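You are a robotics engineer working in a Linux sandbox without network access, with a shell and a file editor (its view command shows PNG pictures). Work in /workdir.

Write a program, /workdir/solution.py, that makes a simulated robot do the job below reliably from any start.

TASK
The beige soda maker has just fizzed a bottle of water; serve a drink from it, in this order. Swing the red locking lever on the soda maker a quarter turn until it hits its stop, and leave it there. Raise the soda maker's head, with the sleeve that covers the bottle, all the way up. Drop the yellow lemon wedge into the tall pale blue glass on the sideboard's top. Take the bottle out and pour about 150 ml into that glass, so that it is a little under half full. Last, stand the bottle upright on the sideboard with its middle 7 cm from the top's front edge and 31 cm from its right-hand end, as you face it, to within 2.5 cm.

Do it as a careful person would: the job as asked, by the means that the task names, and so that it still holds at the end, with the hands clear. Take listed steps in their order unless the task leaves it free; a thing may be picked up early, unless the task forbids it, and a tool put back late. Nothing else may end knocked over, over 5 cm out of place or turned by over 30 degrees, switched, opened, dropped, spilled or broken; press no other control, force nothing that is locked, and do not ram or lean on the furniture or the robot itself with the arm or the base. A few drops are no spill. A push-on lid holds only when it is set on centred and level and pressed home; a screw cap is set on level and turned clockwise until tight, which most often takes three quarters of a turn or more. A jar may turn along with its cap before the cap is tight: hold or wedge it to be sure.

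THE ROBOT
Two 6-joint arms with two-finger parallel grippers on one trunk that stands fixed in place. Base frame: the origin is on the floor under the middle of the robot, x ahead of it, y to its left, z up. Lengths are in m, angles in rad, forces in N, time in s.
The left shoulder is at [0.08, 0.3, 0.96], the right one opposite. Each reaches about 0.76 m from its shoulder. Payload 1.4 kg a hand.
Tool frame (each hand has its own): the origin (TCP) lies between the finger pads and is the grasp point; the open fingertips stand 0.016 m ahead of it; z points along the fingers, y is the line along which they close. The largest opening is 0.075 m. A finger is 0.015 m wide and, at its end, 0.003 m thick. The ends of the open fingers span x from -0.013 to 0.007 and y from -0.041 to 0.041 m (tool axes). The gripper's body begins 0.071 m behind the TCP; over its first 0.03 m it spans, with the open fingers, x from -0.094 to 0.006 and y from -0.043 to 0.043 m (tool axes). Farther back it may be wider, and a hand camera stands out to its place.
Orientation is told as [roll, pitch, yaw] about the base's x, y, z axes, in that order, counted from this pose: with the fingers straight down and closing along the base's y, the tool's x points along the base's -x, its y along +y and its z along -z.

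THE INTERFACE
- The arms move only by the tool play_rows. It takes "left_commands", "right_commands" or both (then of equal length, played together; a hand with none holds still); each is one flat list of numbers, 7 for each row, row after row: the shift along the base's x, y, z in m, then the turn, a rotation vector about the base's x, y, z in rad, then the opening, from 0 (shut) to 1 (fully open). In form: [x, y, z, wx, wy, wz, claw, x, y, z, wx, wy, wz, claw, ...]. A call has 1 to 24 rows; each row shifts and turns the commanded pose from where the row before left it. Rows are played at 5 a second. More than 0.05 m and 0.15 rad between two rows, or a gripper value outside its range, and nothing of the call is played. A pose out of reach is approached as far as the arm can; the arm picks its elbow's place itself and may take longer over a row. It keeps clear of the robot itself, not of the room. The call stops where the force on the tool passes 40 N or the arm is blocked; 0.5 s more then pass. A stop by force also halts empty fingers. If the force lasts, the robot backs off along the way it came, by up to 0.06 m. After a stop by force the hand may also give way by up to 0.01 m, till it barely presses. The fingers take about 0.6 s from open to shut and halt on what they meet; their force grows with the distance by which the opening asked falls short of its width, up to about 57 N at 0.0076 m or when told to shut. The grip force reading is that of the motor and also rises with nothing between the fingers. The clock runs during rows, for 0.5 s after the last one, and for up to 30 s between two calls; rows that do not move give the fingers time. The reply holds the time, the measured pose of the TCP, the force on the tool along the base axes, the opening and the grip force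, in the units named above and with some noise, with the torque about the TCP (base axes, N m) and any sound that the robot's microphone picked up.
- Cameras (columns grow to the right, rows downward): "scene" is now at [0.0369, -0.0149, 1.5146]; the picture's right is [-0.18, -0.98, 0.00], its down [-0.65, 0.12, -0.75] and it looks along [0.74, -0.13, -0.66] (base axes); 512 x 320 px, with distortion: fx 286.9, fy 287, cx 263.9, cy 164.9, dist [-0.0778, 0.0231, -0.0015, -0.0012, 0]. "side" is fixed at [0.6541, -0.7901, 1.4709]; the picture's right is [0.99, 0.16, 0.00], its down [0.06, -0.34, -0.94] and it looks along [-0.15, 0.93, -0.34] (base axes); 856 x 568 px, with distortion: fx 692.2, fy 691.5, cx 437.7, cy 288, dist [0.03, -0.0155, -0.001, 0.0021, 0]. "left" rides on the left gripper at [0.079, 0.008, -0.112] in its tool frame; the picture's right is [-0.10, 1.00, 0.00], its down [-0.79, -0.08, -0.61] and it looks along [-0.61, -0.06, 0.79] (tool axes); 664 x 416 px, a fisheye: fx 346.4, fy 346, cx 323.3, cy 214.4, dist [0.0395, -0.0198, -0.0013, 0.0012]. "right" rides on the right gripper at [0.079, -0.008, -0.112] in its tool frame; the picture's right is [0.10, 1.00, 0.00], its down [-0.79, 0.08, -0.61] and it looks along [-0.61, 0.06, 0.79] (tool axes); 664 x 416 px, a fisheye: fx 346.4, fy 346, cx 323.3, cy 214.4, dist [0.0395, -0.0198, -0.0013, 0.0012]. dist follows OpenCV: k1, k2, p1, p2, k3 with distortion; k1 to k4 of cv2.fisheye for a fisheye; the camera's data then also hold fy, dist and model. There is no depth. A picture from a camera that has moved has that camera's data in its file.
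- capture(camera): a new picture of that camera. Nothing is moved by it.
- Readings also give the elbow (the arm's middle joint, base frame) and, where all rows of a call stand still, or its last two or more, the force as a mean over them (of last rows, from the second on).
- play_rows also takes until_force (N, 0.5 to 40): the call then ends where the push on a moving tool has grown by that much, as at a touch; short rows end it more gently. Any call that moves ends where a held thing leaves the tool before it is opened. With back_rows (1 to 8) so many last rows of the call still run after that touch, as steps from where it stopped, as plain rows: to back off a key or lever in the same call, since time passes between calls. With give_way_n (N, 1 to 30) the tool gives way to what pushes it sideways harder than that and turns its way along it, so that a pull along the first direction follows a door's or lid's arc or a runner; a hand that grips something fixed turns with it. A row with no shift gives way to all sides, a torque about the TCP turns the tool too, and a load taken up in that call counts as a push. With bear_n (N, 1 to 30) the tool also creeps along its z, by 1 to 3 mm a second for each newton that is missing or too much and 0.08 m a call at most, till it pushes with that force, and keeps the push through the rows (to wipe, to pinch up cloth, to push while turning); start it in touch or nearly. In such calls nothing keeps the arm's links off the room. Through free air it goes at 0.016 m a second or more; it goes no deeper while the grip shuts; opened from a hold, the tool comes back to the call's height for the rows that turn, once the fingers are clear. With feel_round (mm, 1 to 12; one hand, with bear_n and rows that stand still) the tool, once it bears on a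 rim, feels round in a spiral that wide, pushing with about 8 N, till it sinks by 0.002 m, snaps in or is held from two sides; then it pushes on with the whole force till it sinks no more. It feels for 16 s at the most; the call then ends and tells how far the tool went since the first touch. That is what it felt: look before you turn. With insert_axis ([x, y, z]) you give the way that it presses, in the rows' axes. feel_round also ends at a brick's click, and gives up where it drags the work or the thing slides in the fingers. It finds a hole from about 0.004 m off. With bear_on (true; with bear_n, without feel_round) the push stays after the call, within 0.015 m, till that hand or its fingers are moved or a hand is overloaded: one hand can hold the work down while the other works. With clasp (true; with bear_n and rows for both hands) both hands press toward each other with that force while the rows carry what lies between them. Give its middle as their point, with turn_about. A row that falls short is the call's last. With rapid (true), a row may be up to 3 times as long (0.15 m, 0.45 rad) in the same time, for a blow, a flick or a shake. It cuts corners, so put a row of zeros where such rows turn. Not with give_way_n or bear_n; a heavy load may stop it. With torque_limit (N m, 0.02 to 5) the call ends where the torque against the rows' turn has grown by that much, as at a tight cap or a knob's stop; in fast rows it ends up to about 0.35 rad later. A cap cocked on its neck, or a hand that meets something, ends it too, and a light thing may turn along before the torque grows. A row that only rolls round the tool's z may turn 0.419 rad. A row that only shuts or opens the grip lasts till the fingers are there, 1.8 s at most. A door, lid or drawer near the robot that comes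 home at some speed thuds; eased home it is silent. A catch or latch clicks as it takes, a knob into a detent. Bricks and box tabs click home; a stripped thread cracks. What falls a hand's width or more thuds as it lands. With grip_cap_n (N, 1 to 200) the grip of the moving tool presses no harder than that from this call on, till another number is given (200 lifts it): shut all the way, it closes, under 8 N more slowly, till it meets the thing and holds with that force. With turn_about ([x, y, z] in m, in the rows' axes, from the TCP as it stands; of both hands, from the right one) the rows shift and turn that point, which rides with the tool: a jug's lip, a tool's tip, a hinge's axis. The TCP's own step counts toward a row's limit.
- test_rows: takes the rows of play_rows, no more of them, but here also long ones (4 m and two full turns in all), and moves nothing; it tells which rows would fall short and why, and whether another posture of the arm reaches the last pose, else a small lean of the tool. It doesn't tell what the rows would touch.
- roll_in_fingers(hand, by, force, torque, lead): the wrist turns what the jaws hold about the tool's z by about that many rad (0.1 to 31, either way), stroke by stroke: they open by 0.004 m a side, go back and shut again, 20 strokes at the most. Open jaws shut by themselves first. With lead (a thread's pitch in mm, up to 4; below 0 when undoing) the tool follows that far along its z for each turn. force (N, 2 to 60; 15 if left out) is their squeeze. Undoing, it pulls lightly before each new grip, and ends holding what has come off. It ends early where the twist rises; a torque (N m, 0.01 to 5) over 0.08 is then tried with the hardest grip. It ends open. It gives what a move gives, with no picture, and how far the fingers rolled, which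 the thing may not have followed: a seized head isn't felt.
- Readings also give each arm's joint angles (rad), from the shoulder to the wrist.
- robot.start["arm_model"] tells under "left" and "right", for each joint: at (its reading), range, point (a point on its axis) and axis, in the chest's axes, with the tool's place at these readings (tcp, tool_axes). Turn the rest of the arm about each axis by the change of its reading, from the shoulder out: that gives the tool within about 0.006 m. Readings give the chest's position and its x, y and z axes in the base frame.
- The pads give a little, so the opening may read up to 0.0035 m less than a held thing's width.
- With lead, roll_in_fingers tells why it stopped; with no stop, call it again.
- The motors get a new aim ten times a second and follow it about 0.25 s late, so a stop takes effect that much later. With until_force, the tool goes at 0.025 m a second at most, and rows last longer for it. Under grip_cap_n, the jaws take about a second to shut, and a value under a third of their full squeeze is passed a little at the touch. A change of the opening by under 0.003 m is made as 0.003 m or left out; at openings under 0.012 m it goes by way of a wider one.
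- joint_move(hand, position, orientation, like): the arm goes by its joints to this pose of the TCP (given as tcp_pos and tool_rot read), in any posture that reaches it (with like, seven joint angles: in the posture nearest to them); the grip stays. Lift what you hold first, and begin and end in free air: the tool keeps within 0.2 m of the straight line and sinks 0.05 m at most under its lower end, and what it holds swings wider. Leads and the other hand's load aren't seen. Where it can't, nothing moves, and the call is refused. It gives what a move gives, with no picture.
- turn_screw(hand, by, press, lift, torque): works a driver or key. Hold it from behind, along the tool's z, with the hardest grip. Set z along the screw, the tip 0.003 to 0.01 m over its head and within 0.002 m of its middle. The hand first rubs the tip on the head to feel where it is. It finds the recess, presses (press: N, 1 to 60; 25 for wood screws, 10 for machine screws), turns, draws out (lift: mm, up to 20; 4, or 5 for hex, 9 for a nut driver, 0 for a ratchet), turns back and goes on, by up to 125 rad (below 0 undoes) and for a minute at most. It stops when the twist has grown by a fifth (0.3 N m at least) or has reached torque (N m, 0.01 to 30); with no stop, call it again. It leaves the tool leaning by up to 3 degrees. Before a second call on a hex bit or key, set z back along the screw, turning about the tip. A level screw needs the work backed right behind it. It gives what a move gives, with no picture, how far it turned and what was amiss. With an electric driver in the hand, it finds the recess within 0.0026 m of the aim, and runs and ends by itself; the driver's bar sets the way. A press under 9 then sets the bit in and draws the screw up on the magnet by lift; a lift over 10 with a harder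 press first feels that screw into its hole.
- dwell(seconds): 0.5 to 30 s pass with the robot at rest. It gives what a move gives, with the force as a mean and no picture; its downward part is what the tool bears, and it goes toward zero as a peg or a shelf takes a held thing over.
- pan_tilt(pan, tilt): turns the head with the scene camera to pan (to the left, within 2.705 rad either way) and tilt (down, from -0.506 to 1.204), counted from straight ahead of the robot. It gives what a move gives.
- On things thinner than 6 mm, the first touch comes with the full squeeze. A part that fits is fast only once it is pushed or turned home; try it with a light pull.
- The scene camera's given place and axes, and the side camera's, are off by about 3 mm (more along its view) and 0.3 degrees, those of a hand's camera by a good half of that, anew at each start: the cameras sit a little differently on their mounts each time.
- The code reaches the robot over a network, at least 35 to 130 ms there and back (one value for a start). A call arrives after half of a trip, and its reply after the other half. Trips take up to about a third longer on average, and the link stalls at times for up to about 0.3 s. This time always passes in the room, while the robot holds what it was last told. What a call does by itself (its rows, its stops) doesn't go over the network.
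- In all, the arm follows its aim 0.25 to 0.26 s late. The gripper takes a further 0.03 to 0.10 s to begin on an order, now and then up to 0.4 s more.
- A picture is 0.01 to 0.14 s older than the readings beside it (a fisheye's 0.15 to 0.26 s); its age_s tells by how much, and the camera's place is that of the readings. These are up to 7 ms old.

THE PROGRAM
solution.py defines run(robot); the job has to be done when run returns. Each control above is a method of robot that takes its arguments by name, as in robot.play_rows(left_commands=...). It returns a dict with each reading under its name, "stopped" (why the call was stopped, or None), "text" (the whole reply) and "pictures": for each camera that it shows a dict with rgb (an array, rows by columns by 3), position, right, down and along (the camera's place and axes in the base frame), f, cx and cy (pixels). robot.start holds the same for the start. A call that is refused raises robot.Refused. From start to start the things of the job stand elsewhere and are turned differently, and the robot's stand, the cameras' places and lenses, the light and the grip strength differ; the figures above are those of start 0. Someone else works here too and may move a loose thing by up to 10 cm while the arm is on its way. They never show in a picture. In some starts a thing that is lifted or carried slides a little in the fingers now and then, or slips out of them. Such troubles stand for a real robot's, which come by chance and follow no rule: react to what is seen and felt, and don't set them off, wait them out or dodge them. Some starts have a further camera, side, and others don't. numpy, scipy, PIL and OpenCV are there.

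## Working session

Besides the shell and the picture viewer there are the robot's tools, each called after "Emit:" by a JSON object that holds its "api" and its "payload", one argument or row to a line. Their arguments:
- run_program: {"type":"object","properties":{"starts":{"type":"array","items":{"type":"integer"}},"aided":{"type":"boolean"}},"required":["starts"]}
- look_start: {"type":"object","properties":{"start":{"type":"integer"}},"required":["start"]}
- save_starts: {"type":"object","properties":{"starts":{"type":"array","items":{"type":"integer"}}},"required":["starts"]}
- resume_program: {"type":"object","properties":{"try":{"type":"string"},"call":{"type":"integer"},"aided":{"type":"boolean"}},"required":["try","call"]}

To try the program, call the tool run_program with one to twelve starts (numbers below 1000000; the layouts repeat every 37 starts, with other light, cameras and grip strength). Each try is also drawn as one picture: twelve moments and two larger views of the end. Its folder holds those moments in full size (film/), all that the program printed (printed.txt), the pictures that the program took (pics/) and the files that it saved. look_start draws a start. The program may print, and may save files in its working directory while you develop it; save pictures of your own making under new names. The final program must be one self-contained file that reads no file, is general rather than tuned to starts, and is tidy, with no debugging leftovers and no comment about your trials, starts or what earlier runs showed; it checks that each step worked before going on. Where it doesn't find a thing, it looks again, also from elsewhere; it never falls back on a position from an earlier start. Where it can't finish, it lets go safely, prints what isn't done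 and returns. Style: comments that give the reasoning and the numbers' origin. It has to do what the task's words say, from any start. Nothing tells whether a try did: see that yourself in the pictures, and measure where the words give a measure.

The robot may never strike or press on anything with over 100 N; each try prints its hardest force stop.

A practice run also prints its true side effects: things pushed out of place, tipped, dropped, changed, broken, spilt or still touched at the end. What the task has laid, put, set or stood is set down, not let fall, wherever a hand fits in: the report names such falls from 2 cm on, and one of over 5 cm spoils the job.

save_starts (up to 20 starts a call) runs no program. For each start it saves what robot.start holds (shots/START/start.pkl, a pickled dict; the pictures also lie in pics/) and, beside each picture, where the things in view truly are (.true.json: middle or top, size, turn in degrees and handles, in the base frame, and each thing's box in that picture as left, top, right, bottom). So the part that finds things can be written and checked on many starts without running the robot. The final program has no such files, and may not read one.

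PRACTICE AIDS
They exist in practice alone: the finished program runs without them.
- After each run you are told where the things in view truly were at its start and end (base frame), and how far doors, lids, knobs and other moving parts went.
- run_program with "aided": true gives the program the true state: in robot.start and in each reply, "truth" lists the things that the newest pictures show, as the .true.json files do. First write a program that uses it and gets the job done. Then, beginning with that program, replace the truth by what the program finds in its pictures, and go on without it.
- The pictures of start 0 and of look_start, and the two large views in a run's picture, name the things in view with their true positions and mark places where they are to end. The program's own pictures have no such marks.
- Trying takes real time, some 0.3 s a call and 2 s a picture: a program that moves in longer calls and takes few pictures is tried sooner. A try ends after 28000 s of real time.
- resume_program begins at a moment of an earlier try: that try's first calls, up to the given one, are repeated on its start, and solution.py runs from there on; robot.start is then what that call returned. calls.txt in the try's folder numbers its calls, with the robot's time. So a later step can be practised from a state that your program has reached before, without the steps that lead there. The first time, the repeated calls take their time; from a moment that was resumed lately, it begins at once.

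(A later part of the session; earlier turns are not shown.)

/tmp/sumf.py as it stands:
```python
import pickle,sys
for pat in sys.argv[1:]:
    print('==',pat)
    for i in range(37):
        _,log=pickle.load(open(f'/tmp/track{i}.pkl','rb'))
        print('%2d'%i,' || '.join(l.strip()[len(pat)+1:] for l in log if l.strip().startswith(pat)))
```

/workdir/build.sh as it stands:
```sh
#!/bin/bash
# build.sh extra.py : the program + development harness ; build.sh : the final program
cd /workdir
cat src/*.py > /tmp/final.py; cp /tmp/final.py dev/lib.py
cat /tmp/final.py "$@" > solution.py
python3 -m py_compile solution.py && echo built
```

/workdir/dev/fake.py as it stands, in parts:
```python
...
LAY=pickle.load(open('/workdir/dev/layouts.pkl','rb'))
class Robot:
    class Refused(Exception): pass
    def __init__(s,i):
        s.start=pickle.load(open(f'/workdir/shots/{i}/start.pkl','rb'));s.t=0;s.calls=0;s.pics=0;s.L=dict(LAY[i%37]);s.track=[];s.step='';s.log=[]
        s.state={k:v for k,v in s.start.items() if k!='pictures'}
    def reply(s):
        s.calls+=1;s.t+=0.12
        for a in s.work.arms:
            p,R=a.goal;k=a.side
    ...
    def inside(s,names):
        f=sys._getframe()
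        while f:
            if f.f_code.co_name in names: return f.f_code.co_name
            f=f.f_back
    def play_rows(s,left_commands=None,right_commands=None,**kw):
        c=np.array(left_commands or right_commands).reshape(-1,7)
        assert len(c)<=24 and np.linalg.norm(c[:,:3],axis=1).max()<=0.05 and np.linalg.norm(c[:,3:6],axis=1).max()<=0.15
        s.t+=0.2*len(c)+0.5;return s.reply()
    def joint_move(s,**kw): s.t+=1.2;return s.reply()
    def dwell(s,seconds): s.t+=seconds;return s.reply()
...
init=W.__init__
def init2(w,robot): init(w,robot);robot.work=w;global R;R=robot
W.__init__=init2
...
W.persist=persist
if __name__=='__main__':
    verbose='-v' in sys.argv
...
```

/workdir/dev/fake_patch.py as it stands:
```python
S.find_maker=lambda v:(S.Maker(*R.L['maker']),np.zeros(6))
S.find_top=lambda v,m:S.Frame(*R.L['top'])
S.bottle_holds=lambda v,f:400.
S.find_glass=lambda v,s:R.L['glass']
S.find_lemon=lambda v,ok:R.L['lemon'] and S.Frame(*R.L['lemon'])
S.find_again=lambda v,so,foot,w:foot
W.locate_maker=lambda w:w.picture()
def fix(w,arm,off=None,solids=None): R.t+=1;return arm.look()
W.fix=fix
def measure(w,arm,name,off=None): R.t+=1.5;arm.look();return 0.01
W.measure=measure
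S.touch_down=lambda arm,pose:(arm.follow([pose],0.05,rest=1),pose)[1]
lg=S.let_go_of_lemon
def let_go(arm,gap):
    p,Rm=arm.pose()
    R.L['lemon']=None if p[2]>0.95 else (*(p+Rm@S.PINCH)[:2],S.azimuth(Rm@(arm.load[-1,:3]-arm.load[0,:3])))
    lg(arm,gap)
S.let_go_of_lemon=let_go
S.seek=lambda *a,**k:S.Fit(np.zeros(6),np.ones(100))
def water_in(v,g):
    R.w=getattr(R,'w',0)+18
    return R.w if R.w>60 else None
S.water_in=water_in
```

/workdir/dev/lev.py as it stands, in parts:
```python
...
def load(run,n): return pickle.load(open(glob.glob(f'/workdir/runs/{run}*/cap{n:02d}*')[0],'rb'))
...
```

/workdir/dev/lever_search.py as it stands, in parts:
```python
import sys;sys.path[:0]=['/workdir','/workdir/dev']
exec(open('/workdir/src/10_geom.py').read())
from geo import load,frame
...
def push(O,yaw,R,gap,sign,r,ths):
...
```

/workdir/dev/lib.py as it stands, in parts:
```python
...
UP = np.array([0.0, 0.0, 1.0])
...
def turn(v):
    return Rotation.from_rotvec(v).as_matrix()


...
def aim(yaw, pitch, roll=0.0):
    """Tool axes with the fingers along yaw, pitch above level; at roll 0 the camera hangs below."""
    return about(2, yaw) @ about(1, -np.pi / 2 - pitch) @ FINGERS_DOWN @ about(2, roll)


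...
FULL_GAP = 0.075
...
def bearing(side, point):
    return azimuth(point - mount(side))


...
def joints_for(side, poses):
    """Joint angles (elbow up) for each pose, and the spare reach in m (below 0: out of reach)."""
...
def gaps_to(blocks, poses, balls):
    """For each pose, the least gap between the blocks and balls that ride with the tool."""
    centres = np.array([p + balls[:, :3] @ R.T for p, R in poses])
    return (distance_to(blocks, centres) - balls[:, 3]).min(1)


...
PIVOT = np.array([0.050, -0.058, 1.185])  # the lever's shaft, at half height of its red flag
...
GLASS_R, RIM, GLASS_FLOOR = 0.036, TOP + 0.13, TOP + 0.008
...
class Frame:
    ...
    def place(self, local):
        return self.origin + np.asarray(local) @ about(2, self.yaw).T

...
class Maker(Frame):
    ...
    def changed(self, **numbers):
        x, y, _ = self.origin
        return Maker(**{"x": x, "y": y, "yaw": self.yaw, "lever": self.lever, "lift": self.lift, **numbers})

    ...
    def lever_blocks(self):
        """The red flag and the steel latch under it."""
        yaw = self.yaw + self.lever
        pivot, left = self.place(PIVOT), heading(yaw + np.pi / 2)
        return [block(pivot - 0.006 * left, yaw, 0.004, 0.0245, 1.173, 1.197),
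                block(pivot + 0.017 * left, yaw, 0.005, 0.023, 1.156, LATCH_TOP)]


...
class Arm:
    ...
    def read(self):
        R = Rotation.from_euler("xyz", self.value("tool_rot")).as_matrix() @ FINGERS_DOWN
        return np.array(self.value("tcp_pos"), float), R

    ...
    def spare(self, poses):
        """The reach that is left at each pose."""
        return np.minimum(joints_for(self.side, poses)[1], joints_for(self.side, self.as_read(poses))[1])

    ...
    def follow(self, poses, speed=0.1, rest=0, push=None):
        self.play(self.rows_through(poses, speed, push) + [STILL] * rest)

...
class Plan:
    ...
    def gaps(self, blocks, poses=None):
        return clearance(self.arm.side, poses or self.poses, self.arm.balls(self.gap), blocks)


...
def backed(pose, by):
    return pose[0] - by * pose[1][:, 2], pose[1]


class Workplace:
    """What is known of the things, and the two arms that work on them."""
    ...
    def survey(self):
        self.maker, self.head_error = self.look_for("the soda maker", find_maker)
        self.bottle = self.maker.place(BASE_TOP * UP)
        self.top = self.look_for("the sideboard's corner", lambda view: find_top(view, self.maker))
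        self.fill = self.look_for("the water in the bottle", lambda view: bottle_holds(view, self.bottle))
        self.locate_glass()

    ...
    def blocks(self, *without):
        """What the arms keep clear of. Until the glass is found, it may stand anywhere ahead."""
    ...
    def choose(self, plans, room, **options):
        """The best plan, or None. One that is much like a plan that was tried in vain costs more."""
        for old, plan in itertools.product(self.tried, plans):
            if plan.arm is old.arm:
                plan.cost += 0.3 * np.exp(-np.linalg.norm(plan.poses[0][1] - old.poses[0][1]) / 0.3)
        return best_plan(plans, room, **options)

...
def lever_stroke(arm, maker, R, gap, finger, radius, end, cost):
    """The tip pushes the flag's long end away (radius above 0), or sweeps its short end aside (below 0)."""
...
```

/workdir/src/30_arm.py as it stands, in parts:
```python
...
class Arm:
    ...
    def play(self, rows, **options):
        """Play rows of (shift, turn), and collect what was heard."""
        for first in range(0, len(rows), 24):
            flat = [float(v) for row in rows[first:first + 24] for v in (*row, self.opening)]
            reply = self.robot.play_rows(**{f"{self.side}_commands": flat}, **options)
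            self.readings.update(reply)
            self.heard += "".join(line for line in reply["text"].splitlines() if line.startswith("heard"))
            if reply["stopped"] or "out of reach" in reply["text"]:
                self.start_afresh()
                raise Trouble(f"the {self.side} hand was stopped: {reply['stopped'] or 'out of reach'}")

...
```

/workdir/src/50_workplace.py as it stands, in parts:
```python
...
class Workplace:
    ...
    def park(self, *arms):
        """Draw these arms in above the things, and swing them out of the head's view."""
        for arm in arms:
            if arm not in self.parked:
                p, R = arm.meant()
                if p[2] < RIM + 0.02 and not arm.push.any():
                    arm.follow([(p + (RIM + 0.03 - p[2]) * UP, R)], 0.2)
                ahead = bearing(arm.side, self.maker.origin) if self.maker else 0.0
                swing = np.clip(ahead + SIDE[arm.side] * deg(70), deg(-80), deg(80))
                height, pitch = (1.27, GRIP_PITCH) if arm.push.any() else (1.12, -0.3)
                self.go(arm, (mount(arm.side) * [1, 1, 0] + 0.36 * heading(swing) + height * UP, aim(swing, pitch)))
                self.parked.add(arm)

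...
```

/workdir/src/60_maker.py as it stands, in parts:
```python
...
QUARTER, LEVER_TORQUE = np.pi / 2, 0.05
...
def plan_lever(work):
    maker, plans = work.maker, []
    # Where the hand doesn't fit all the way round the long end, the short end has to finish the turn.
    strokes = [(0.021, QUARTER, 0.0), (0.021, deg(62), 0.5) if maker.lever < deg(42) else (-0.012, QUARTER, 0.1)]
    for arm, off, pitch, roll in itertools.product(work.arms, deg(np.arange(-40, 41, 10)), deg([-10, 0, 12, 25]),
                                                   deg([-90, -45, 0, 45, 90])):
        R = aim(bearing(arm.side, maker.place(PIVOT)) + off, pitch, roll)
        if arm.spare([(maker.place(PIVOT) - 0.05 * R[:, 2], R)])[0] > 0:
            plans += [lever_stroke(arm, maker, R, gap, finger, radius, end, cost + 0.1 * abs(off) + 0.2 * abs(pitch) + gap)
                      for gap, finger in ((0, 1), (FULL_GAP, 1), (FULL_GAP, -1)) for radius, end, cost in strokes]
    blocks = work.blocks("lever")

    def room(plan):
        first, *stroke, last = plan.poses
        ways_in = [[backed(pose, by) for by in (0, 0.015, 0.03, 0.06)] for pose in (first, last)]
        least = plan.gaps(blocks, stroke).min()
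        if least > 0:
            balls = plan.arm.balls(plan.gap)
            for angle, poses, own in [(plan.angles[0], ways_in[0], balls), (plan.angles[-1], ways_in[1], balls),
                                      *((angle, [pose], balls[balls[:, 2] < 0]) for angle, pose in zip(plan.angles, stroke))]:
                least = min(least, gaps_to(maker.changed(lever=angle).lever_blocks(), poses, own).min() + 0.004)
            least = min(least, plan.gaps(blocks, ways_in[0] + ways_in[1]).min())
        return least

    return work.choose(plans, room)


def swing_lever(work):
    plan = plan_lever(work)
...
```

```bash
cd /workdir; python3 - <<'E'
p='src/50_workplace.py';s=open(p).read()
s=s.replace('''                if p[2] < RIM + 0.02 and not arm.push.any():
                    arm.follow([(p + (RIM + 0.03 - p[2]) * UP, R)], 0.2)
''','''                if p[2] < RIM - 0.05 and not arm.push.any():
                    arm.follow([(p + 0.06 * UP, R)], 0.2)
''')
open(p,'w').write(s)
p='dev/fake.py';s=open(p).read()
s=s.replace('''        s.t+=0.2*len(c)+0.5;return s.reply()
    def joint_move(s,**kw): s.t+=1.2;return s.reply()''','''        k='left' if left_commands else 'right';p,Rm=s.told[k];P=[]
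        for row in c: p=p+row[:3];Rm=S.turn(row[3:6])@Rm;P.append((p,Rm))
        s.told[k]=(p,Rm);s.check(k,P)
        s.t+=0.2*len(c)+0.5;return s.reply()
    def check(s,k,P):
        Q,sp=S.joints_for(k,P)
        if sp.min()<0.004: s.bad.append(f"reach {sp.min()*1000:.0f} {s.inside(STEPS)}");s.log.append(f'      REACH {k} {sp.min():.4f} {s.inside(STEPS)} {Q[sp.argmin()]}')
    def joint_move(s,hand,**kw):
        s.told[hand]=next(a for a in s.work.arms if a.side==hand).told;s.check(hand,[s.told[hand]]);s.t+=1.2;return s.reply()''')
s=s.replace("robot.work=w;global R;R=robot","robot.work=w;robot.told={a.side:a.told for a in w.arms};global R;R=robot")
s=s.replace("class Robot:","STEPS=('park','stand_off','close_in','swing_lever','squeeze_head','lift_head','face_maker','pick_lemon','drop_lemon','take_bottle','tilt_to','pour','stand_bottle','pass_lemon_on')\nclass Robot:")
open(p,'w').write(s)
E
cat > dev/all.sh <<'E'
cd /workdir; ./build.sh dev/harness.py; cd dev; export OMP_NUM_THREADS=1; (python3 fake.py "range(0,37,2)" -v > /tmp/f0.txt 2>&1 &  python3 fake.py "range(1,37,2)" -v > /tmp/f1.txt 2>&1; wait); grep -hE "^[0-9]+ t|^Not|Error|Trace" /tmp/f0.txt /tmp/f1.txt | sort -n | cut -c1-260 | sed 's/calls.*cpu/cpu/'
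E
bash dev/all.sh | grep -E "reach|Error|Not|built"; grep -h REACH /tmp/f?.txt | head -20; python3 - <<'E'
import pickle
for i in range(37):
    s=pickle.load(open(f'/workdir/shots/{i}/start.pkl','rb'))
    if abs(s['left_tcp_pos'][0]-0.396)>0.01 or abs(s['right_tcp_pos'][0]-0.396)>0.01 or abs(s['right_tcp_pos'][2]-0.885)>0.01: print(i,s['left_tcp_pos'],s['right_tcp_pos'],s['right_tool_rot'])
E
```

```text
built
Not done: swing the lever; raise the head; drop the lemon wedge into the glass; pour the drink; stand the bottle in its place. Reason: no hand gets at the lever.
10 t 184 cpu 4 swing:25 raise:69 serve:113 pour_:165 put_b:184 {'reach 4 pick_lemon'}
33 t 175 cpu 3 swing:25 raise:66 serve:109 pour_:158 put_b:175 {'reach 3 pick_lemon'}
      REACH left 0.0038 pick_lemon [ 0.255  1.175  0.484  0.489  1.208 -0.219]
      REACH left 0.0031 pick_lemon [ 0.243  1.118  0.46   0.745  1.45  -0.633]
10 [0.3976, 0.298, 0.8903] [0.3826, -0.4109, 0.8881] [-0.009, -0.016, -0.005]
25 [0.3968, 0.3006, 0.8857] [0.4977, -0.3002, 0.8851] [0.005, -0.004, 0.002]
```

```bash
cd /workdir/dev; cat > t_lever.py <<'E'
from fake import *
import itertools
deg=np.radians
def setup(i):
    r=Robot(i);r.cpu={};r.inside_plan=True;r.bad=[];r.seq=[]
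    w=S.Workplace(r);w.survey();return w
def room_of(work,plan):
    maker=work.maker;blocks=work.blocks('lever');backed=S.backed
    first, *stroke, last = plan.poses
    ways_in = [[backed(pose, by) for by in (0, 0.015, 0.03, 0.06)] for pose in (first, last)]
    least = plan.gaps(blocks, stroke).min()
    if least > 0:
        balls = plan.arm.balls(plan.gap)
        for angle, poses, own in [(plan.angles[0], ways_in[0], balls), (plan.angles[-1], ways_in[1], balls),
                                  *((angle, [pose], balls[balls[:, 2] < 0]) for angle, pose in zip(plan.angles, stroke))]:
            least = min(least, S.gaps_to(maker.changed(lever=angle).lever_blocks(), poses, own).min() + 0.004)
        least = min(least, plan.gaps(blocks, ways_in[0] + ways_in[1]).min())
    return least
if __name__=='__main__':
  for i in eval(sys.argv[1]):
    w=setup(i);m=w.maker
    for end in (40,50,62):
      out=[]
      for arm in w.arms:
        for off,pitch,roll in itertools.product(deg(np.arange(-20,41,5)),deg(np.arange(0,46,7.5)),deg(np.arange(-105,106,15))):
            R_=S.aim(S.bearing(arm.side,m.place(S.PIVOT))+off,pitch,roll)
            if arm.spare([(m.place(S.PIVOT)-0.05*R_[:,2],R_)])[0]<0.01: continue
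            for gap,f in ((0,1),(.075,1),(.075,-1)):
                p=S.lever_stroke(arm,m,R_,gap,f,0.021,deg(end),0)
                sp=arm.spare(p.poses).min()
                if sp>0.004:
                    rm=room_of(w,p)
                    out.append((np.exp(-max(rm,0)/0.005)+np.exp(-sp/0.012),arm.side,round(np.degrees(off)),round(np.degrees(pitch)),round(np.degrees(roll)),gap,f,round(rm*1000,1),round(sp*1000,1)))
      print(i,end);[print('   ',round(o[0],2),*o[1:]) for o in sorted(out)[:3]]
E
export OMP_NUM_THREADS=1; time (python3 t_lever.py "[11]" > /tmp/a.txt & python3 t_lever.py "[13]" > /tmp/b.txt; wait); cat /tmp/a.txt /tmp/b.txt
```

```text
11 40
    0.48 left 0 22 90 0.075 -1 6.9 17.6
    0.55 left 5 22 90 0.075 -1 9.6 10.9
    0.67 left 10 22 -30 0.075 1 6.5 11.1
11 50
    0.63 left 5 22 90 0.075 -1 9.1 9.2
    0.67 left 0 22 90 0.075 -1 4.5 15.8
    0.82 left 10 22 -30 0.075 1 5.3 8.9
11 62
    0.78 left 5 22 90 0.075 -1 6.8 7.8
    0.91 left 0 15 75 0.075 -1 4.8 7.6
    1.08 left 0 22 90 0.075 -1 1.2 14.3
13 40
    0.34 left 0 22 90 0.075 -1 9.6 19.5
    0.47 left 10 22 -30 0.075 1 9.7 13.3
    0.48 left 10 22 -15 0.075 1 9.8 13.1
13 50
    0.4 left 0 22 90 0.075 -1 8.9 17.5
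    0.55 left 5 22 90 0.075 -1 9.5 10.9
    0.55 left 10 22 -30 0.075 1 9.7 10.7
13 62
    0.54 left 0 22 90 0.075 -1 6.4 15.8
    0.65 left 5 22 90 0.075 -1 8.5 9.3
    0.76 left -5 15 75 0.075 -1 4.5 12.5
real	0m22.537s
user	0m39.200s
sys	0m0.152s
```

```bash
cd /workdir; python3 - <<'E'
p='src/60_maker.py';s=open(p).read()
a=s.index("    # Where the hand doesn't fit all");b=s.index('    blocks = work.blocks("lever")')
s=s[:a]+'''    pivot = maker.place(PIVOT)
    # Where the hand doesn't fit all the way round the long end, the short end has to finish the turn.
    strokes = [(0.021, QUARTER, 0.0)]
    strokes += [(0.021, deg(62), 0.5), (0.021, deg(52), 0.6)] if maker.lever < deg(42) else [(-0.012, QUARTER, 0.1)]
    for arm, off, pitch, roll in itertools.product(work.arms, deg([-30, -20, -10, -5, 0, 5, 10, 20, 30, 40]),
                                                   deg([0, 12, 22]), deg([-90, -60, -30, 0, 30, 60, 90])):
        R = aim(bearing(arm.side, pivot) + off, pitch, roll)
        if arm.spare([(pivot - 0.045 * R[:, 2], R)])[0] > 0:
            plans += [lever_stroke(arm, maker, R, gap, finger, radius, end, cost + 0.1 * abs(off) + 0.2 * pitch + gap)
                      for gap, finger in ((0, 1), (FULL_GAP, 1), (FULL_GAP, -1)) for radius, end, cost in strokes]
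'''+s[b:]
open(p,'w').write(s)
E
bash dev/all.sh | grep -E "reach|Error|Not|built"; python3 /tmp/sumf.py plan_lever | grep -v "c0.[1-4]. room .* end 90$"; python3 /tmp/sumf.py plan_lever plan_squeeze| grep -E "^(11|13|27| 2)"; grep -h "plan_lever'" /tmp/f0.txt | cut -c1-20 | sort | tail -2
```

```text
built
10 t 184 cpu 5 swing:25 raise:70 serve:113 pour_:165 put_b:184 {'reach 4 pick_lemon'}
33 t 178 cpu 6 swing:27 raise:69 serve:113 pour_:162 put_b:178 {'reach 3 pick_lemon'}
== plan_lever
 0 r c0.88 room 8 spare 7 az 19 pitch 12 wyaw -6 roll 59 gap 0.075 force=2.381 end 90
 2 l c0.76 room 4 spare 18 az 11 pitch 12 wyaw 40 roll -20 gap 0.000 force=2.381 end 90
 3 l c0.79 room 4 spare 17 az 11 pitch 12 wyaw 40 roll -20 gap 0.000 force=2.381 end 90
 9 l c0.77 room 4 spare 18 az 11 pitch 12 wyaw 40 roll -20 gap 0.000 force=2.381 end 90
11 l c1.39 room 10 spare 9 az -14 pitch 22 wyaw 13 roll 95 gap 0.075 force=2.381 end 52 || l c1.06 room 5 spare 8 az 1 pitch -0 wyaw 20 roll -90 gap 0.075 force=4.167 end 90
13 l c1.14 room 10 spare 17 az -15 pitch 22 wyaw 7 roll 93 gap 0.075 force=2.381 end 52 || l c0.88 room 3 spare 22 az 15 pitch -0 wyaw 34 roll -90 gap 0.000 force=4.167 end 90
18 l c0.68 room 4 spare 21 az 12 pitch 12 wyaw 40 roll -20 gap 0.000 force=2.381 end 90
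19 r c0.82 room 8 spare 8 az 19 pitch 12 wyaw -6 roll 59 gap 0.075 force=2.381 end 90
26 l c0.70 room 4 spare 20 az 12 pitch 12 wyaw 40 roll -20 gap 0.000 force=2.381 end 90
27 l c1.15 room 10 spare 16 az -15 pitch 22 wyaw 7 roll 93 gap 0.075 force=2.381 end 52 || l c0.88 room 3 spare 21 az 15 pitch -0 wyaw 34 roll -90 gap 0.000 force=4.167 end 90
28 r c0.54 room 9 spare 14 az 28 pitch 22 wyaw 1 roll 0 gap 0.000 force=2.381 end 90
31 r c0.64 room 9 spare 11 az 28 pitch 22 wyaw 1 roll 0 gap 0.000 force=2.381 end 90
36 l c0.55 room 5 spare 26 az 14 pitch 12 wyaw 40 roll -20 gap 0.000 force=2.381 end 90
 2 l c0.76 room 4 spare 18 az 11 pitch 12 wyaw 40 roll -20 gap 0.000 force=2.381 end 90
11 l c1.39 room 10 spare 9 az -14 pitch 22 wyaw 13 roll 95 gap 0.075 force=2.381 end 52 || l c1.06 room 5 spare 8 az 1 pitch -0 wyaw 20 roll -90 gap 0.075 force=4.167 end 90
13 l c1.14 room 10 spare 17 az -15 pitch 22 wyaw 7 roll 93 gap 0.075 force=2.381 end 52 || l c0.88 room 3 spare 22 az 15 pitch -0 wyaw 34 roll -90 gap 0.000 force=4.167 end 90
27 l c1.15 room 10 spare 16 az -15 pitch 22 wyaw 7 roll 93 gap 0.075 force=2.381 end 52 || l c0.88 room 3 spare 21 az 15 pitch -0 wyaw 34 roll -90 gap 0.000 force=4.167 end 90
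 2 l c0.57 room 6 spare 21 az 20 pitch -0 wyaw 52 roll 90 gap 0.075 margin=0.005
11 l c0.91 room 4 spare 31 az 0 pitch -0 wyaw 29 roll 100 gap 0.075 margin=0.003
13 l c0.91 room 4 spare 31 az 0 pitch -0 wyaw 24 roll 100 gap 0.075 margin=0.003
27 l c0.91 room 4 spare 31 az 0 pitch -0 wyaw 24 roll 100 gap 0.075 margin=0.003
{'plan_lever': 3.6, 
{'plan_lever': 3.7, 
```

```bash
cd /workdir; python3 - <<'E'
p='src/30_arm.py';s=open(p).read()
s=s.replace('''            if reply["stopped"] or "out of reach" in reply["text"]:''','''            short = max(map(float, re.findall(r"short by ([\\d.]+) m", reply["text"])), default=0)
            if reply["stopped"] or short > 0.006:''')
open(p,'w').write(s)
p='src/10_geom.py';s=open(p).read()
s=s.replace("import itertools\n","import itertools\nimport re\n",1)
open(p,'w').write(s)
p='src/60_maker.py';s=open(p).read()
s=s.replace("    return work.choose(plans, room)\n\n\ndef swing","    return work.choose(plans, room, least_spare=0.002)\n\n\ndef swing")
open(p,'w').write(s)
E
./build.sh dev/harness.py
```

```text
built
```

Emit:
{"api": "run_program", "payload": {
  "starts": [23,1,2,10,0,14,20,11],
  "aided": true
}}

```text
start 23: the program ran to its end; ended at 197 s after 142 calls; force stops 0; side effects: soda bottle is still touched; picture: runs/036_start23/film.png
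truly, at the start (base frame, m): soda maker catch middle [0.706, -0.026, 1.176], turned to 0.0 degrees (shut 0.0, open 90.0); soda maker head middle [0.657, 0.027, 1.132], slid to 0.135 (shut 0.0, open 0.138); lemon wedge middle [0.568, 0.121, 0.867], turned -161.0 degrees; tall glass middle [0.622, -0.183, 0.925], turned 136.0 degrees; soda bottle middle [0.656, 0.027, 0.989], turned 180.0 degrees; sideboard top [0.511, 0.76, 0.86], turned -180.0 degrees; filter spigot middle [0.644, 0.287, 1.044], turned to 0.0 degrees (shut 0.0, open 60.0); linen cupboard drawer middle [0.624, 0.1, 0.733], slid to 0.0 (shut 0.0, open 0.304); water filter middle [0.734, 0.287, 0.99], turned -90.0 degrees; dispenser knob middle [0.606, 0.62, 1.026], turned to 0.0 degrees (shut 0.0, open 360.0); filter reservoir middle [0.756, 0.287, 1.145], turned -90.0 degrees; cereal dispenser middle [0.676, 0.62, 1.035], turned -90.0 degrees
truly, at the end (base frame, m): soda maker catch middle [0.697, -0.029, 1.176], turned to 89.9 degrees (shut 0.0, open 90.0); soda maker head middle [0.653, 0.03, 1.267], slid to 0.0003 (shut 0.0, open 0.138); lemon wedge middle [0.625, -0.192, 0.876], turned -168.0 degrees; tall glass middle [0.622, -0.183, 0.925], turned 136.0 degrees; soda bottle middle [0.507, 0.064, 0.975], turned 176.0 degrees; sideboard top [0.511, 0.76, 0.86], turned -180.0 degrees; soda maker middle [0.698, 0.028, 1.08], turned -91.0 degrees; fizz button middle [0.658, 0.03, 1.294], slid to -0.0 (shut 0.0, open 0.003); filter spigot middle [0.644, 0.287, 1.044], turned to 0.0 degrees (shut 0.0, open 60.0); dispenser knob middle [0.606, 0.62, 1.026], turned to 0.0 degrees (shut 0.0, open 360.0); filter reservoir middle [0.756, 0.287, 1.145], turned -90.0 degrees; water filter middle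 [0.734, 0.287, 0.99], turned -90.0 degrees; linen cupboard drawer middle [0.624, 0.1, 0.733], slid to 0.0 (shut 0.0, open 0.304); ice button middle [0.502, 0.91, 0.96], slid to -0.0 (shut 0.0, open 0.003); cereal dispenser middle [0.676, 0.62, 1.035], turned -90.0 degrees
truly, parts that move: soda maker catch turns from 0 (shut) to 90 (open) degrees: 0 at the start, 0 to 90 on the way, 89.9 at the end; soda maker head slides from 0 (shut) to 138 (open) mm: 135 at the start, 0 to 135 on the way, 0.3 at the end; filter spigot turns from 0 (shut) to 60 (open) degrees: 0 at the start, 0 to 0 on the way, 0 at the end; linen cupboard drawer slides from 0 (shut) to 304 (open) mm: 0 at the start, 0 to 0 on the way, 0 at the end; dispenser knob turns from 0 (shut) to 360 (open) degrees: 0 at the start, 0 to 0 on the way, 0 at the end; fizz button slides from 0 (shut) to 3 (open) mm: -0 at the start, -0 to -0 on the way, -0 at the end; ice button slides from 0 (shut) to 3 (open) mm: -0 at the start, -0 to -0 on the way, -0 at the end
swing+23 raise+73 serve+117 pour_+164 put_b-179 put_bottle_down!(the right hand was stopped: stopped in row 6 (right hand): the arm was blocked; the commanded pose is now the measured one)     try: r = f(*a, **k)
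             ~^^^^^^^^^
  File "solution.py", line 1679, in plan_take
    inside = foot[2] > TOP + 0.005
             ~~~~^^^
TypeError: 'NoneType' object is not subscriptable
 w690

start 1: the program ran to its end; ended at 217 s after 180 calls; force stops 0; side effects: none; picture: runs/036_start1/film.png
truly, at the start (base frame, m): soda maker catch middle [0.636, -0.047, 1.176], turned to 0.0 degrees (shut 0.0, open 90.0); soda maker head middle [0.639, 0.026, 1.132], slid to 0.135 (shut 0.0, open 0.138); lemon wedge middle [0.645, 0.27, 0.867], turned 21.0 degrees; tall glass middle [0.452, 0.057, 0.925], turned 174.0 degrees; soda bottle middle [0.638, 0.026, 0.989], turned 135.0 degrees; sideboard top [0.969, 0.671, 0.86], turned 135.0 degrees; lid middle [0.566, -0.212, 0.868], turned 135.0 degrees; linen cupboard drawer middle [0.583, 0.124, 0.733], slid to 0.0 (shut 0.0, open 0.304); soda maker middle [0.67, -0.006, 1.08], turned -135.0 degrees
truly, at the end (base frame, m): soda maker catch middle [0.629, -0.047, 1.176], turned to 85.0 degrees (shut 0.0, open 90.0); soda maker head middle [0.637, 0.026, 1.267], slid to 0.0001 (shut 0.0, open 0.138); lemon wedge middle [0.455, 0.054, 0.876], turned 111.0 degrees; tall glass middle [0.452, 0.057, 0.925], turned 174.0 degrees; soda bottle middle [0.486, 0.168, 0.975], turned 129.0 degrees; sideboard top [0.969, 0.671, 0.86], turned 135.0 degrees
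truly, parts that move: soda maker catch turns from 0 (shut) to 90 (open) degrees: 0 at the start, 0 to 90 on the way, 85 at the end; soda maker head slides from 0 (shut) to 138 (open) mm: 135 at the start, 0 to 135 on the way, 0.1 at the end; linen cupboard drawer slides from 0 (shut) to 304 (open) mm: 0 at the start, 0 to 0 on the way, 0 at the end; fizz button slides from 0 (shut) to 3 (open) mm: -0 at the start, -0 to -0 on the way, -0 at the end; filter spigot turns from 0 (shut) to 60 (open) degrees: 0 at the start, 0 to 0 on the way, 0 at the end; dispenser knob turns from 0 (shut) to 360 (open) degrees: 0 at the start, 0 to 0 on the way, 0 at the end
swing+25 raise+73 serve+115 pour_+172 put_b-191 put_b+217 w1092

start 2: the program ran to its end; ended at 191 s after 134 calls; force stops 0; side effects: none; picture: runs/036_start2/film.png
truly, at the start (base frame, m): soda maker catch middle [0.706, 0.087, 1.176], turned to 0.0 degrees (shut 0.0, open 90.0); soda maker head middle [0.657, 0.14, 1.132], slid to 0.135 (shut 0.0, open 0.138); lemon wedge middle [0.528, 0.373, 0.867], turned -158.0 degrees; tall glass middle [0.543, -0.053, 0.925], turned 15.0 degrees; soda bottle middle [0.656, 0.14, 0.989], turned 180.0 degrees; filter spigot middle [0.644, 0.4, 1.044], turned to 0.0 degrees (shut 0.0, open 60.0); linen cupboard drawer middle [0.624, 0.1, 0.733], slid to 0.0 (shut 0.0, open 0.304); water filter middle [0.734, 0.4, 0.99], turned -90.0 degrees; dispenser knob middle [0.606, 0.62, 1.026], turned to 0.0 degrees (shut 0.0, open 360.0); fizz button middle [0.661, 0.14, 1.159], slid to -0.0 (shut 0.0, open 0.003); soda maker middle [0.701, 0.14, 1.08], turned -90.0 degrees; cereal dispenser middle [0.676, 0.62, 1.035], turned -90.0 degrees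; filter reservoir middle [0.756, 0.4, 1.145], turned -90.0 degrees
truly, at the end (base frame, m): soda maker catch middle [0.699, 0.082, 1.176], turned to 90.0 degrees (shut 0.0, open 90.0); soda maker head middle [0.655, 0.14, 1.267], slid to 0.0001 (shut 0.0, open 0.138); lemon wedge middle [0.539, -0.05, 0.876], turned -36.0 degrees; tall glass middle [0.543, -0.053, 0.925], turned 15.0 degrees; soda bottle middle [0.533, 0.066, 0.975], turned 169.0 degrees; sideboard top [0.511, 0.76, 0.86], turned -180.0 degrees; dispenser knob middle [0.606, 0.62, 1.026], turned to 0.0 degrees (shut 0.0, open 360.0); filter spigot middle [0.644, 0.4, 1.044], turned to 0.0 degrees (shut 0.0, open 60.0); ice button middle [0.502, 0.91, 0.96], slid to -0.0 (shut 0.0, open 0.003)
truly, parts that move: soda maker catch turns from 0 (shut) to 90 (open) degrees: 0 at the start, 0 to 90 on the way, 90 at the end; soda maker head slides from 0 (shut) to 138 (open) mm: 135 at the start, 0 to 135 on the way, 0.1 at the end; filter spigot turns from 0 (shut) to 60 (open) degrees: 0 at the start, 0 to 0 on the way, 0 at the end; linen cupboard drawer slides from 0 (shut) to 304 (open) mm: 0 at the start, 0 to 0 on the way, 0 at the end; dispenser knob turns from 0 (shut) to 360 (open) degrees: 0 at the start, 0 to 0 on the way, 0 at the end; fizz button slides from 0 (shut) to 3 (open) mm: -0 at the start, -0 to -0 on the way, -0 at the end; ice button slides from 0 (shut) to 3 (open) mm: -0 at the start, -0 to -0 on the way, -0 at the end; china cupboard drawer slides from 0 (shut) to 304 (open) mm: 0 at the start, 0 to 0 on the way, 0 at the end
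swing-24 swing+45 raise+90 serve+135 pour_+175 put_b+191 w828

start 10: the program ran to its end; ended at 199 s after 148 calls; force stops 0; side effects: none; picture: runs/036_start10/film.png
truly, at the start (base frame, m): soda maker catch middle [0.72, -0.273, 1.176], turned to 0.0 degrees (shut 0.0, open 90.0); soda maker head middle [0.723, -0.2, 1.132], slid to 0.135 (shut 0.0, open 0.138); lemon wedge middle [0.718, 0.074, 0.867], turned 126.0 degrees; tall glass middle [0.411, -0.268, 0.925], turned 126.0 degrees; soda bottle middle [0.723, -0.199, 0.989], turned 135.0 degrees; sideboard top [1.04, 0.459, 0.86], turned 135.0 degrees; lid middle [0.636, -0.424, 0.868], turned 135.0 degrees
truly, at the end (base frame, m): soda maker catch middle [0.715, -0.283, 1.176], turned to 89.1 degrees (shut 0.0, open 90.0); soda maker head middle [0.718, -0.209, 1.267], slid to 0.0001 (shut 0.0, open 0.138); lemon wedge middle [0.406, -0.271, 0.876], turned 70.0 degrees; tall glass middle [0.411, -0.268, 0.925], turned 126.0 degrees; soda bottle middle [0.56, -0.044, 0.975], turned 143.0 degrees; sideboard top [1.04, 0.459, 0.86], turned 135.0 degrees
truly, parts that move: soda maker catch turns from 0 (shut) to 90 (open) degrees: 0 at the start, 0 to 90 on the way, 89.1 at the end; soda maker head slides from 0 (shut) to 138 (open) mm: 135 at the start, 0 to 135 on the way, 0.1 at the end; fizz button slides from 0 (shut) to 3 (open) mm: -0 at the start, -0 to -0 on the way, -0 at the end; filter spigot turns from 0 (shut) to 60 (open) degrees: 0 at the start, 0 to 0 on the way, 0 at the end; linen cupboard drawer slides from 0 (shut) to 304 (open) mm: 0 at the start, 0 to 0 on the way, 0 at the end; dispenser knob turns from 0 (shut) to 360 (open) degrees: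 0 at the start, 0 to 0 on the way, 0 at the end
swing+24 raise+66 serve+109 pour_+157 put_b-172 put_b+199 w973

start 0: the program ran to its end; ended at 237 s after 172 calls; force stops 0; side effects: none; picture: runs/036_start0/film.png
truly, at the start (base frame, m): soda maker catch middle [0.706, 0.069, 1.176], turned to 0.0 degrees (shut 0.0, open 90.0); soda maker head middle [0.657, 0.122, 1.132], slid to 0.135 (shut 0.0, open 0.138); lemon wedge middle [0.495, 0.181, 0.867], turned 3.0 degrees; tall glass middle [0.708, -0.077, 0.925], turned 60.0 degrees; soda bottle middle [0.656, 0.122, 0.989], turned 180.0 degrees; sideboard top [0.511, 0.76, 0.86], turned -180.0 degrees; filter spigot middle [0.644, 0.382, 1.044], turned to 0.0 degrees (shut 0.0, open 60.0); linen cupboard drawer middle [0.624, 0.1, 0.733], slid to 0.0 (shut 0.0, open 0.304); water filter middle [0.734, 0.382, 0.99], turned -90.0 degrees; dispenser knob middle [0.606, 0.62, 1.026], turned to 0.0 degrees (shut 0.0, open 360.0); fizz button middle [0.661, 0.122, 1.159], slid to -0.0 (shut 0.0, open 0.003); soda maker middle [0.701, 0.122, 1.08], turned -90.0 degrees; cereal dispenser middle [0.676, 0.62, 1.035], turned -90.0 degrees; filter reservoir middle [0.756, 0.382, 1.145], turned -90.0 degrees
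truly, at the end (base frame, m): soda maker catch middle [0.699, 0.064, 1.176], turned to 90.0 degrees (shut 0.0, open 90.0); soda maker head middle [0.655, 0.123, 1.267], slid to 0.0001 (shut 0.0, open 0.138); lemon wedge middle [0.713, -0.072, 0.876], turned -21.0 degrees; tall glass middle [0.708, -0.077, 0.925], turned 60.0 degrees; soda bottle middle [0.526, 0.068, 0.975], turned 154.0 degrees; sideboard top [0.511, 0.76, 0.86], turned -180.0 degrees; dispenser knob middle [0.606, 0.62, 1.026], turned to 0.0 degrees (shut 0.0, open 360.0); filter spigot middle [0.644, 0.382, 1.044], turned to 0.0 degrees (shut 0.0, open 60.0); cereal dispenser middle [0.676, 0.62, 1.035], turned -90.0 degrees
truly, parts that move: soda maker catch turns from 0 (shut) to 90 (open) degrees: 0 at the start, 0 to 90 on the way, 90 at the end; soda maker head slides from 0 (shut) to 138 (open) mm: 135 at the start, 0 to 135 on the way, 0.1 at the end; filter spigot turns from 0 (shut) to 60 (open) degrees: 0 at the start, 0 to 0 on the way, 0 at the end; linen cupboard drawer slides from 0 (shut) to 304 (open) mm: 0 at the start, 0 to 0 on the way, 0 at the end; dispenser knob turns from 0 (shut) to 360 (open) degrees: 0 at the start, 0 to 0 on the way, 0 at the end; fizz button slides from 0 (shut) to 3 (open) mm: -0 at the start, -0 to -0 on the way, -0 at the end; ice button slides from 0 (shut) to 3 (open) mm: -0 at the start, -0 to -0 on the way, -0 at the end
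swing-25 swing+46 raise+96 serve_lemon!(the lemon wedge isn't where it was seen) serve+146 pour_+192 put_b-210 put_b+237 w988

start 14: the program ran to its end; ended at 215 s after 169 calls; force stops 0; side effects: tall glass was pushed out of place; picture: runs/036_start14/film.png
truly, at the start (base frame, m): soda maker catch middle [0.756, -0.118, 1.176], turned to 0.0 degrees (shut 0.0, open 90.0); soda maker head middle [0.707, -0.065, 1.132], slid to 0.135 (shut 0.0, open 0.138); lemon wedge middle [0.577, -0.02, 0.867], turned 3.0 degrees; tall glass middle [0.669, -0.195, 0.925], turned -34.0 degrees; soda bottle middle [0.706, -0.065, 0.989], turned 180.0 degrees; sideboard top [0.561, 0.71, 0.86], turned -180.0 degrees; filter spigot middle [0.694, 0.195, 1.044], turned to 0.0 degrees (shut 0.0, open 60.0); linen cupboard drawer middle [0.674, 0.05, 0.733], slid to 0.0 (shut 0.0, open 0.304); dispenser knob middle [0.656, 0.57, 1.026], turned to 0.0 degrees (shut 0.0, open 360.0); water filter middle [0.784, 0.195, 0.99], turned -90.0 degrees; cereal dispenser middle [0.726, 0.57, 1.035], turned -90.0 degrees
truly, at the end (base frame, m): soda maker catch middle [0.753, -0.126, 1.176], turned to 89.6 degrees (shut 0.0, open 90.0); soda maker head middle [0.706, -0.07, 1.267], slid to 0.0001 (shut 0.0, open 0.138); lemon wedge middle [0.64, -0.161, 0.876], turned -54.0 degrees; tall glass middle [0.636, -0.16, 0.925], turned -97.0 degrees; soda bottle middle [0.56, 0.019, 0.975], turned 173.0 degrees; sideboard top [0.561, 0.71, 0.86], turned -180.0 degrees; dispenser knob middle [0.656, 0.57, 1.026], turned to 0.0 degrees (shut 0.0, open 360.0); ice button middle [0.552, 0.86, 0.96], slid to -0.0 (shut 0.0, open 0.003)
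truly, parts that move: soda maker catch turns from 0 (shut) to 90 (open) degrees: 0 at the start, 0 to 90 on the way, 89.6 at the end; soda maker head slides from 0 (shut) to 138 (open) mm: 135 at the start, 0 to 135 on the way, 0.1 at the end; filter spigot turns from 0 (shut) to 60 (open) degrees: 0 at the start, 0 to 0 on the way, 0 at the end; linen cupboard drawer slides from 0 (shut) to 304 (open) mm: 0 at the start, 0 to 0 on the way, 0 at the end; dispenser knob turns from 0 (shut) to 360 (open) degrees: 0 at the start, 0 to 0 on the way, 0 at the end; ice button slides from 0 (shut) to 3 (open) mm: -0 at the start, -0 to -0 on the way, -0 at the end; fizz button slides from 0 (shut) to 3 (open) mm: -0 at the start, -0 to -0 on the way, -0 at the end
swing-23 swing+45 raise+88 serve+126 pour_+171 put_b-191 put_b+215 w934

start 20: the program ran to its end; ended at 165 s after 91 calls; force stops 0; side effects: soda maker was pushed out of place; picture: runs/036_start20/film.png
truly, at the start (base frame, m): soda maker catch middle [0.588, -0.565, 1.176], turned to 0.0 degrees (shut 0.0, open 90.0); soda maker head middle [0.591, -0.492, 1.132], slid to 0.135 (shut 0.0, open 0.138); lemon wedge middle [0.624, -0.337, 0.867], turned 135.0 degrees; tall glass middle [0.463, -0.578, 0.925], turned -26.0 degrees; soda bottle middle [0.59, -0.491, 0.989], turned 135.0 degrees; sideboard top [0.899, 0.176, 0.86], turned 135.0 degrees; linen cupboard drawer middle [0.512, -0.371, 0.733], slid to 0.0 (shut 0.0, open 0.304); fizz button middle [0.594, -0.495, 1.159], slid to -0.0 (shut 0.0, open 0.003); filter spigot middle [0.766, -0.299, 1.044], turned to 0.0 degrees (shut 0.0, open 60.0); soda maker middle [0.622, -0.524, 1.08], turned -135.0 degrees;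 lid middle [0.495, -0.707, 0.868], turned 135.0 degrees
truly, at the end (base frame, m): soda maker catch middle [0.524, -0.587, 1.176], turned to -0.0 degrees (shut 0.0, open 90.0); soda maker head middle [0.511, -0.515, 1.132], slid to 0.135 (shut 0.0, open 0.138); lemon wedge middle [0.624, -0.337, 0.867], turned 135.0 degrees; tall glass middle [0.449, -0.594, 0.925], turned -17.0 degrees; soda bottle middle [0.511, -0.515, 0.989], turned 147.0 degrees; sideboard top [0.899, 0.176, 0.86], turned 135.0 degrees; fizz button middle [0.515, -0.517, 1.159], slid to -0.0 (shut 0.0, open 0.003); soda maker middle [0.549, -0.539, 1.08], turned -123.0 degrees; lid middle [0.495, -0.707, 0.868], turned 135.0 degrees; tall glass middle [0.563, -0.588, 1.565], turned -143.0 degrees
truly, parts that move: soda maker catch turns from 0 (shut) to 90 (open) degrees: 0 at the start, 0 to 90 on the way, -0 at the end; soda maker head slides from 0 (shut) to 138 (open) mm: 135 at the start, 131 to 135 on the way, 135 at the end; linen cupboard drawer slides from 0 (shut) to 304 (open) mm: 0 at the start, 0 to 0 on the way, 0 at the end; fizz button slides from 0 (shut) to 3 (open) mm: -0 at the start, -0 to -0 on the way, -0 at the end; filter spigot turns from 0 (shut) to 60 (open) degrees: 0 at the start, 0 to 0 on the way, 0 at the end
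Not done: raise the head; drop the lemon wedge into the glass; pour the drink; stand the bottle in its place. Reason: the right hand can't make out the maker.
swing_lever!(the maker's lever can't be made out) swing-49 swing+72 raise_head!(the right hand was stopped: stopped in row 3 (right hand): the held thing left the tool; the commanded pose is now the measured one) raise_head!(the right hand can't make out the maker) raise-133 raise_head!(the right hand can't make out the maker) raise-165 w806

start 11: the program ran to its end; ended at 34 s after 18 calls; force stops 0; side effects: none; picture: runs/036_start11/film.png
truly, at the start (base frame, m): soda maker catch middle [0.742, 0.067, 1.176], turned to 0.0 degrees (shut 0.0, open 90.0); soda maker head middle [0.693, 0.12, 1.132], slid to 0.135 (shut 0.0, open 0.138); lemon wedge middle [0.481, 0.21, 0.867], turned -44.0 degrees; tall glass middle [0.648, -0.136, 0.925], turned -67.0 degrees; soda bottle middle [0.692, 0.12, 0.989], turned 180.0 degrees; sideboard top [0.511, 0.81, 0.86], turned -180.0 degrees; linen cupboard drawer middle [0.624, 0.15, 0.733], slid to 0.0 (shut 0.0, open 0.304); filter spigot middle [0.68, 0.38, 1.044], turned to 0.0 degrees (shut 0.0, open 60.0); water filter middle [0.77, 0.38, 0.99], turned -90.0 degrees; fizz button middle [0.697, 0.12, 1.159], slid to -0.0 (shut 0.0, open 0.003); dispenser knob middle [0.606, 0.67, 1.026], turned to 0.0 degrees (shut 0.0, open 360.0)
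truly, at the end (base frame, m): soda maker catch middle [0.742, 0.067, 1.176], turned to 0.1 degrees (shut 0.0, open 90.0); soda maker head middle [0.693, 0.12, 1.132], slid to 0.135 (shut 0.0, open 0.138); lemon wedge middle [0.481, 0.21, 0.867], turned -44.0 degrees; tall glass middle [0.648, -0.136, 0.925], turned -67.0 degrees; soda bottle middle [0.692, 0.12, 0.989], turned 180.0 degrees; sideboard top [0.511, 0.81, 0.86], turned -180.0 degrees; fizz button middle [0.697, 0.12, 1.159], slid to -0.0 (shut 0.0, open 0.003); soda maker middle [0.737, 0.12, 1.08], turned -90.0 degrees; filter spigot middle [0.68, 0.38, 1.044], turned to 0.0 degrees (shut 0.0, open 60.0); filter reservoir middle [0.792, 0.38, 1.145], turned -90.0 degrees; water filter middle [0.77, 0.38, 0.99], turned -90.0 degrees; linen cupboard drawer middle [0.624, 0.15, 0.733], slid to 0.0 (shut 0.0, open 0.304)
truly, parts that move: soda maker catch turns from 0 (shut) to 90 (open) degrees: 0 at the start, 0 to 0.1 on the way, 0.1 at the end; soda maker head slides from 0 (shut) to 138 (open) mm: 135 at the start, 135 to 135 on the way, 135 at the end; linen cupboard drawer slides from 0 (shut) to 304 (open) mm: 0 at the start, 0 to 0 on the way, 0 at the end; filter spigot turns from 0 (shut) to 60 (open) degrees: 0 at the start, 0 to 0 on the way, 0 at the end; fizz button slides from 0 (shut) to 3 (open) mm: -0 at the start, -0 to -0 on the way, -0 at the end; dispenser knob turns from 0 (shut) to 360 (open) degrees: 0 at the start, 0 to 0 on the way, 0 at the end
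Not done: swing the lever; raise the head; drop the lemon wedge into the glass; pour the drink; stand the bottle in its place. Reason: no hand gets at the lever.
swing_lever!(the left hand was stopped: stopped in row 15 (left hand): the arm was blocked; the commanded pose is now the measured one) swing_lever!(no hand gets at the lever) swing_lever!(no hand gets at the lever) swing_lever!(no hand gets at the lever) swing_lever!(no hand gets at the lever) w103
```

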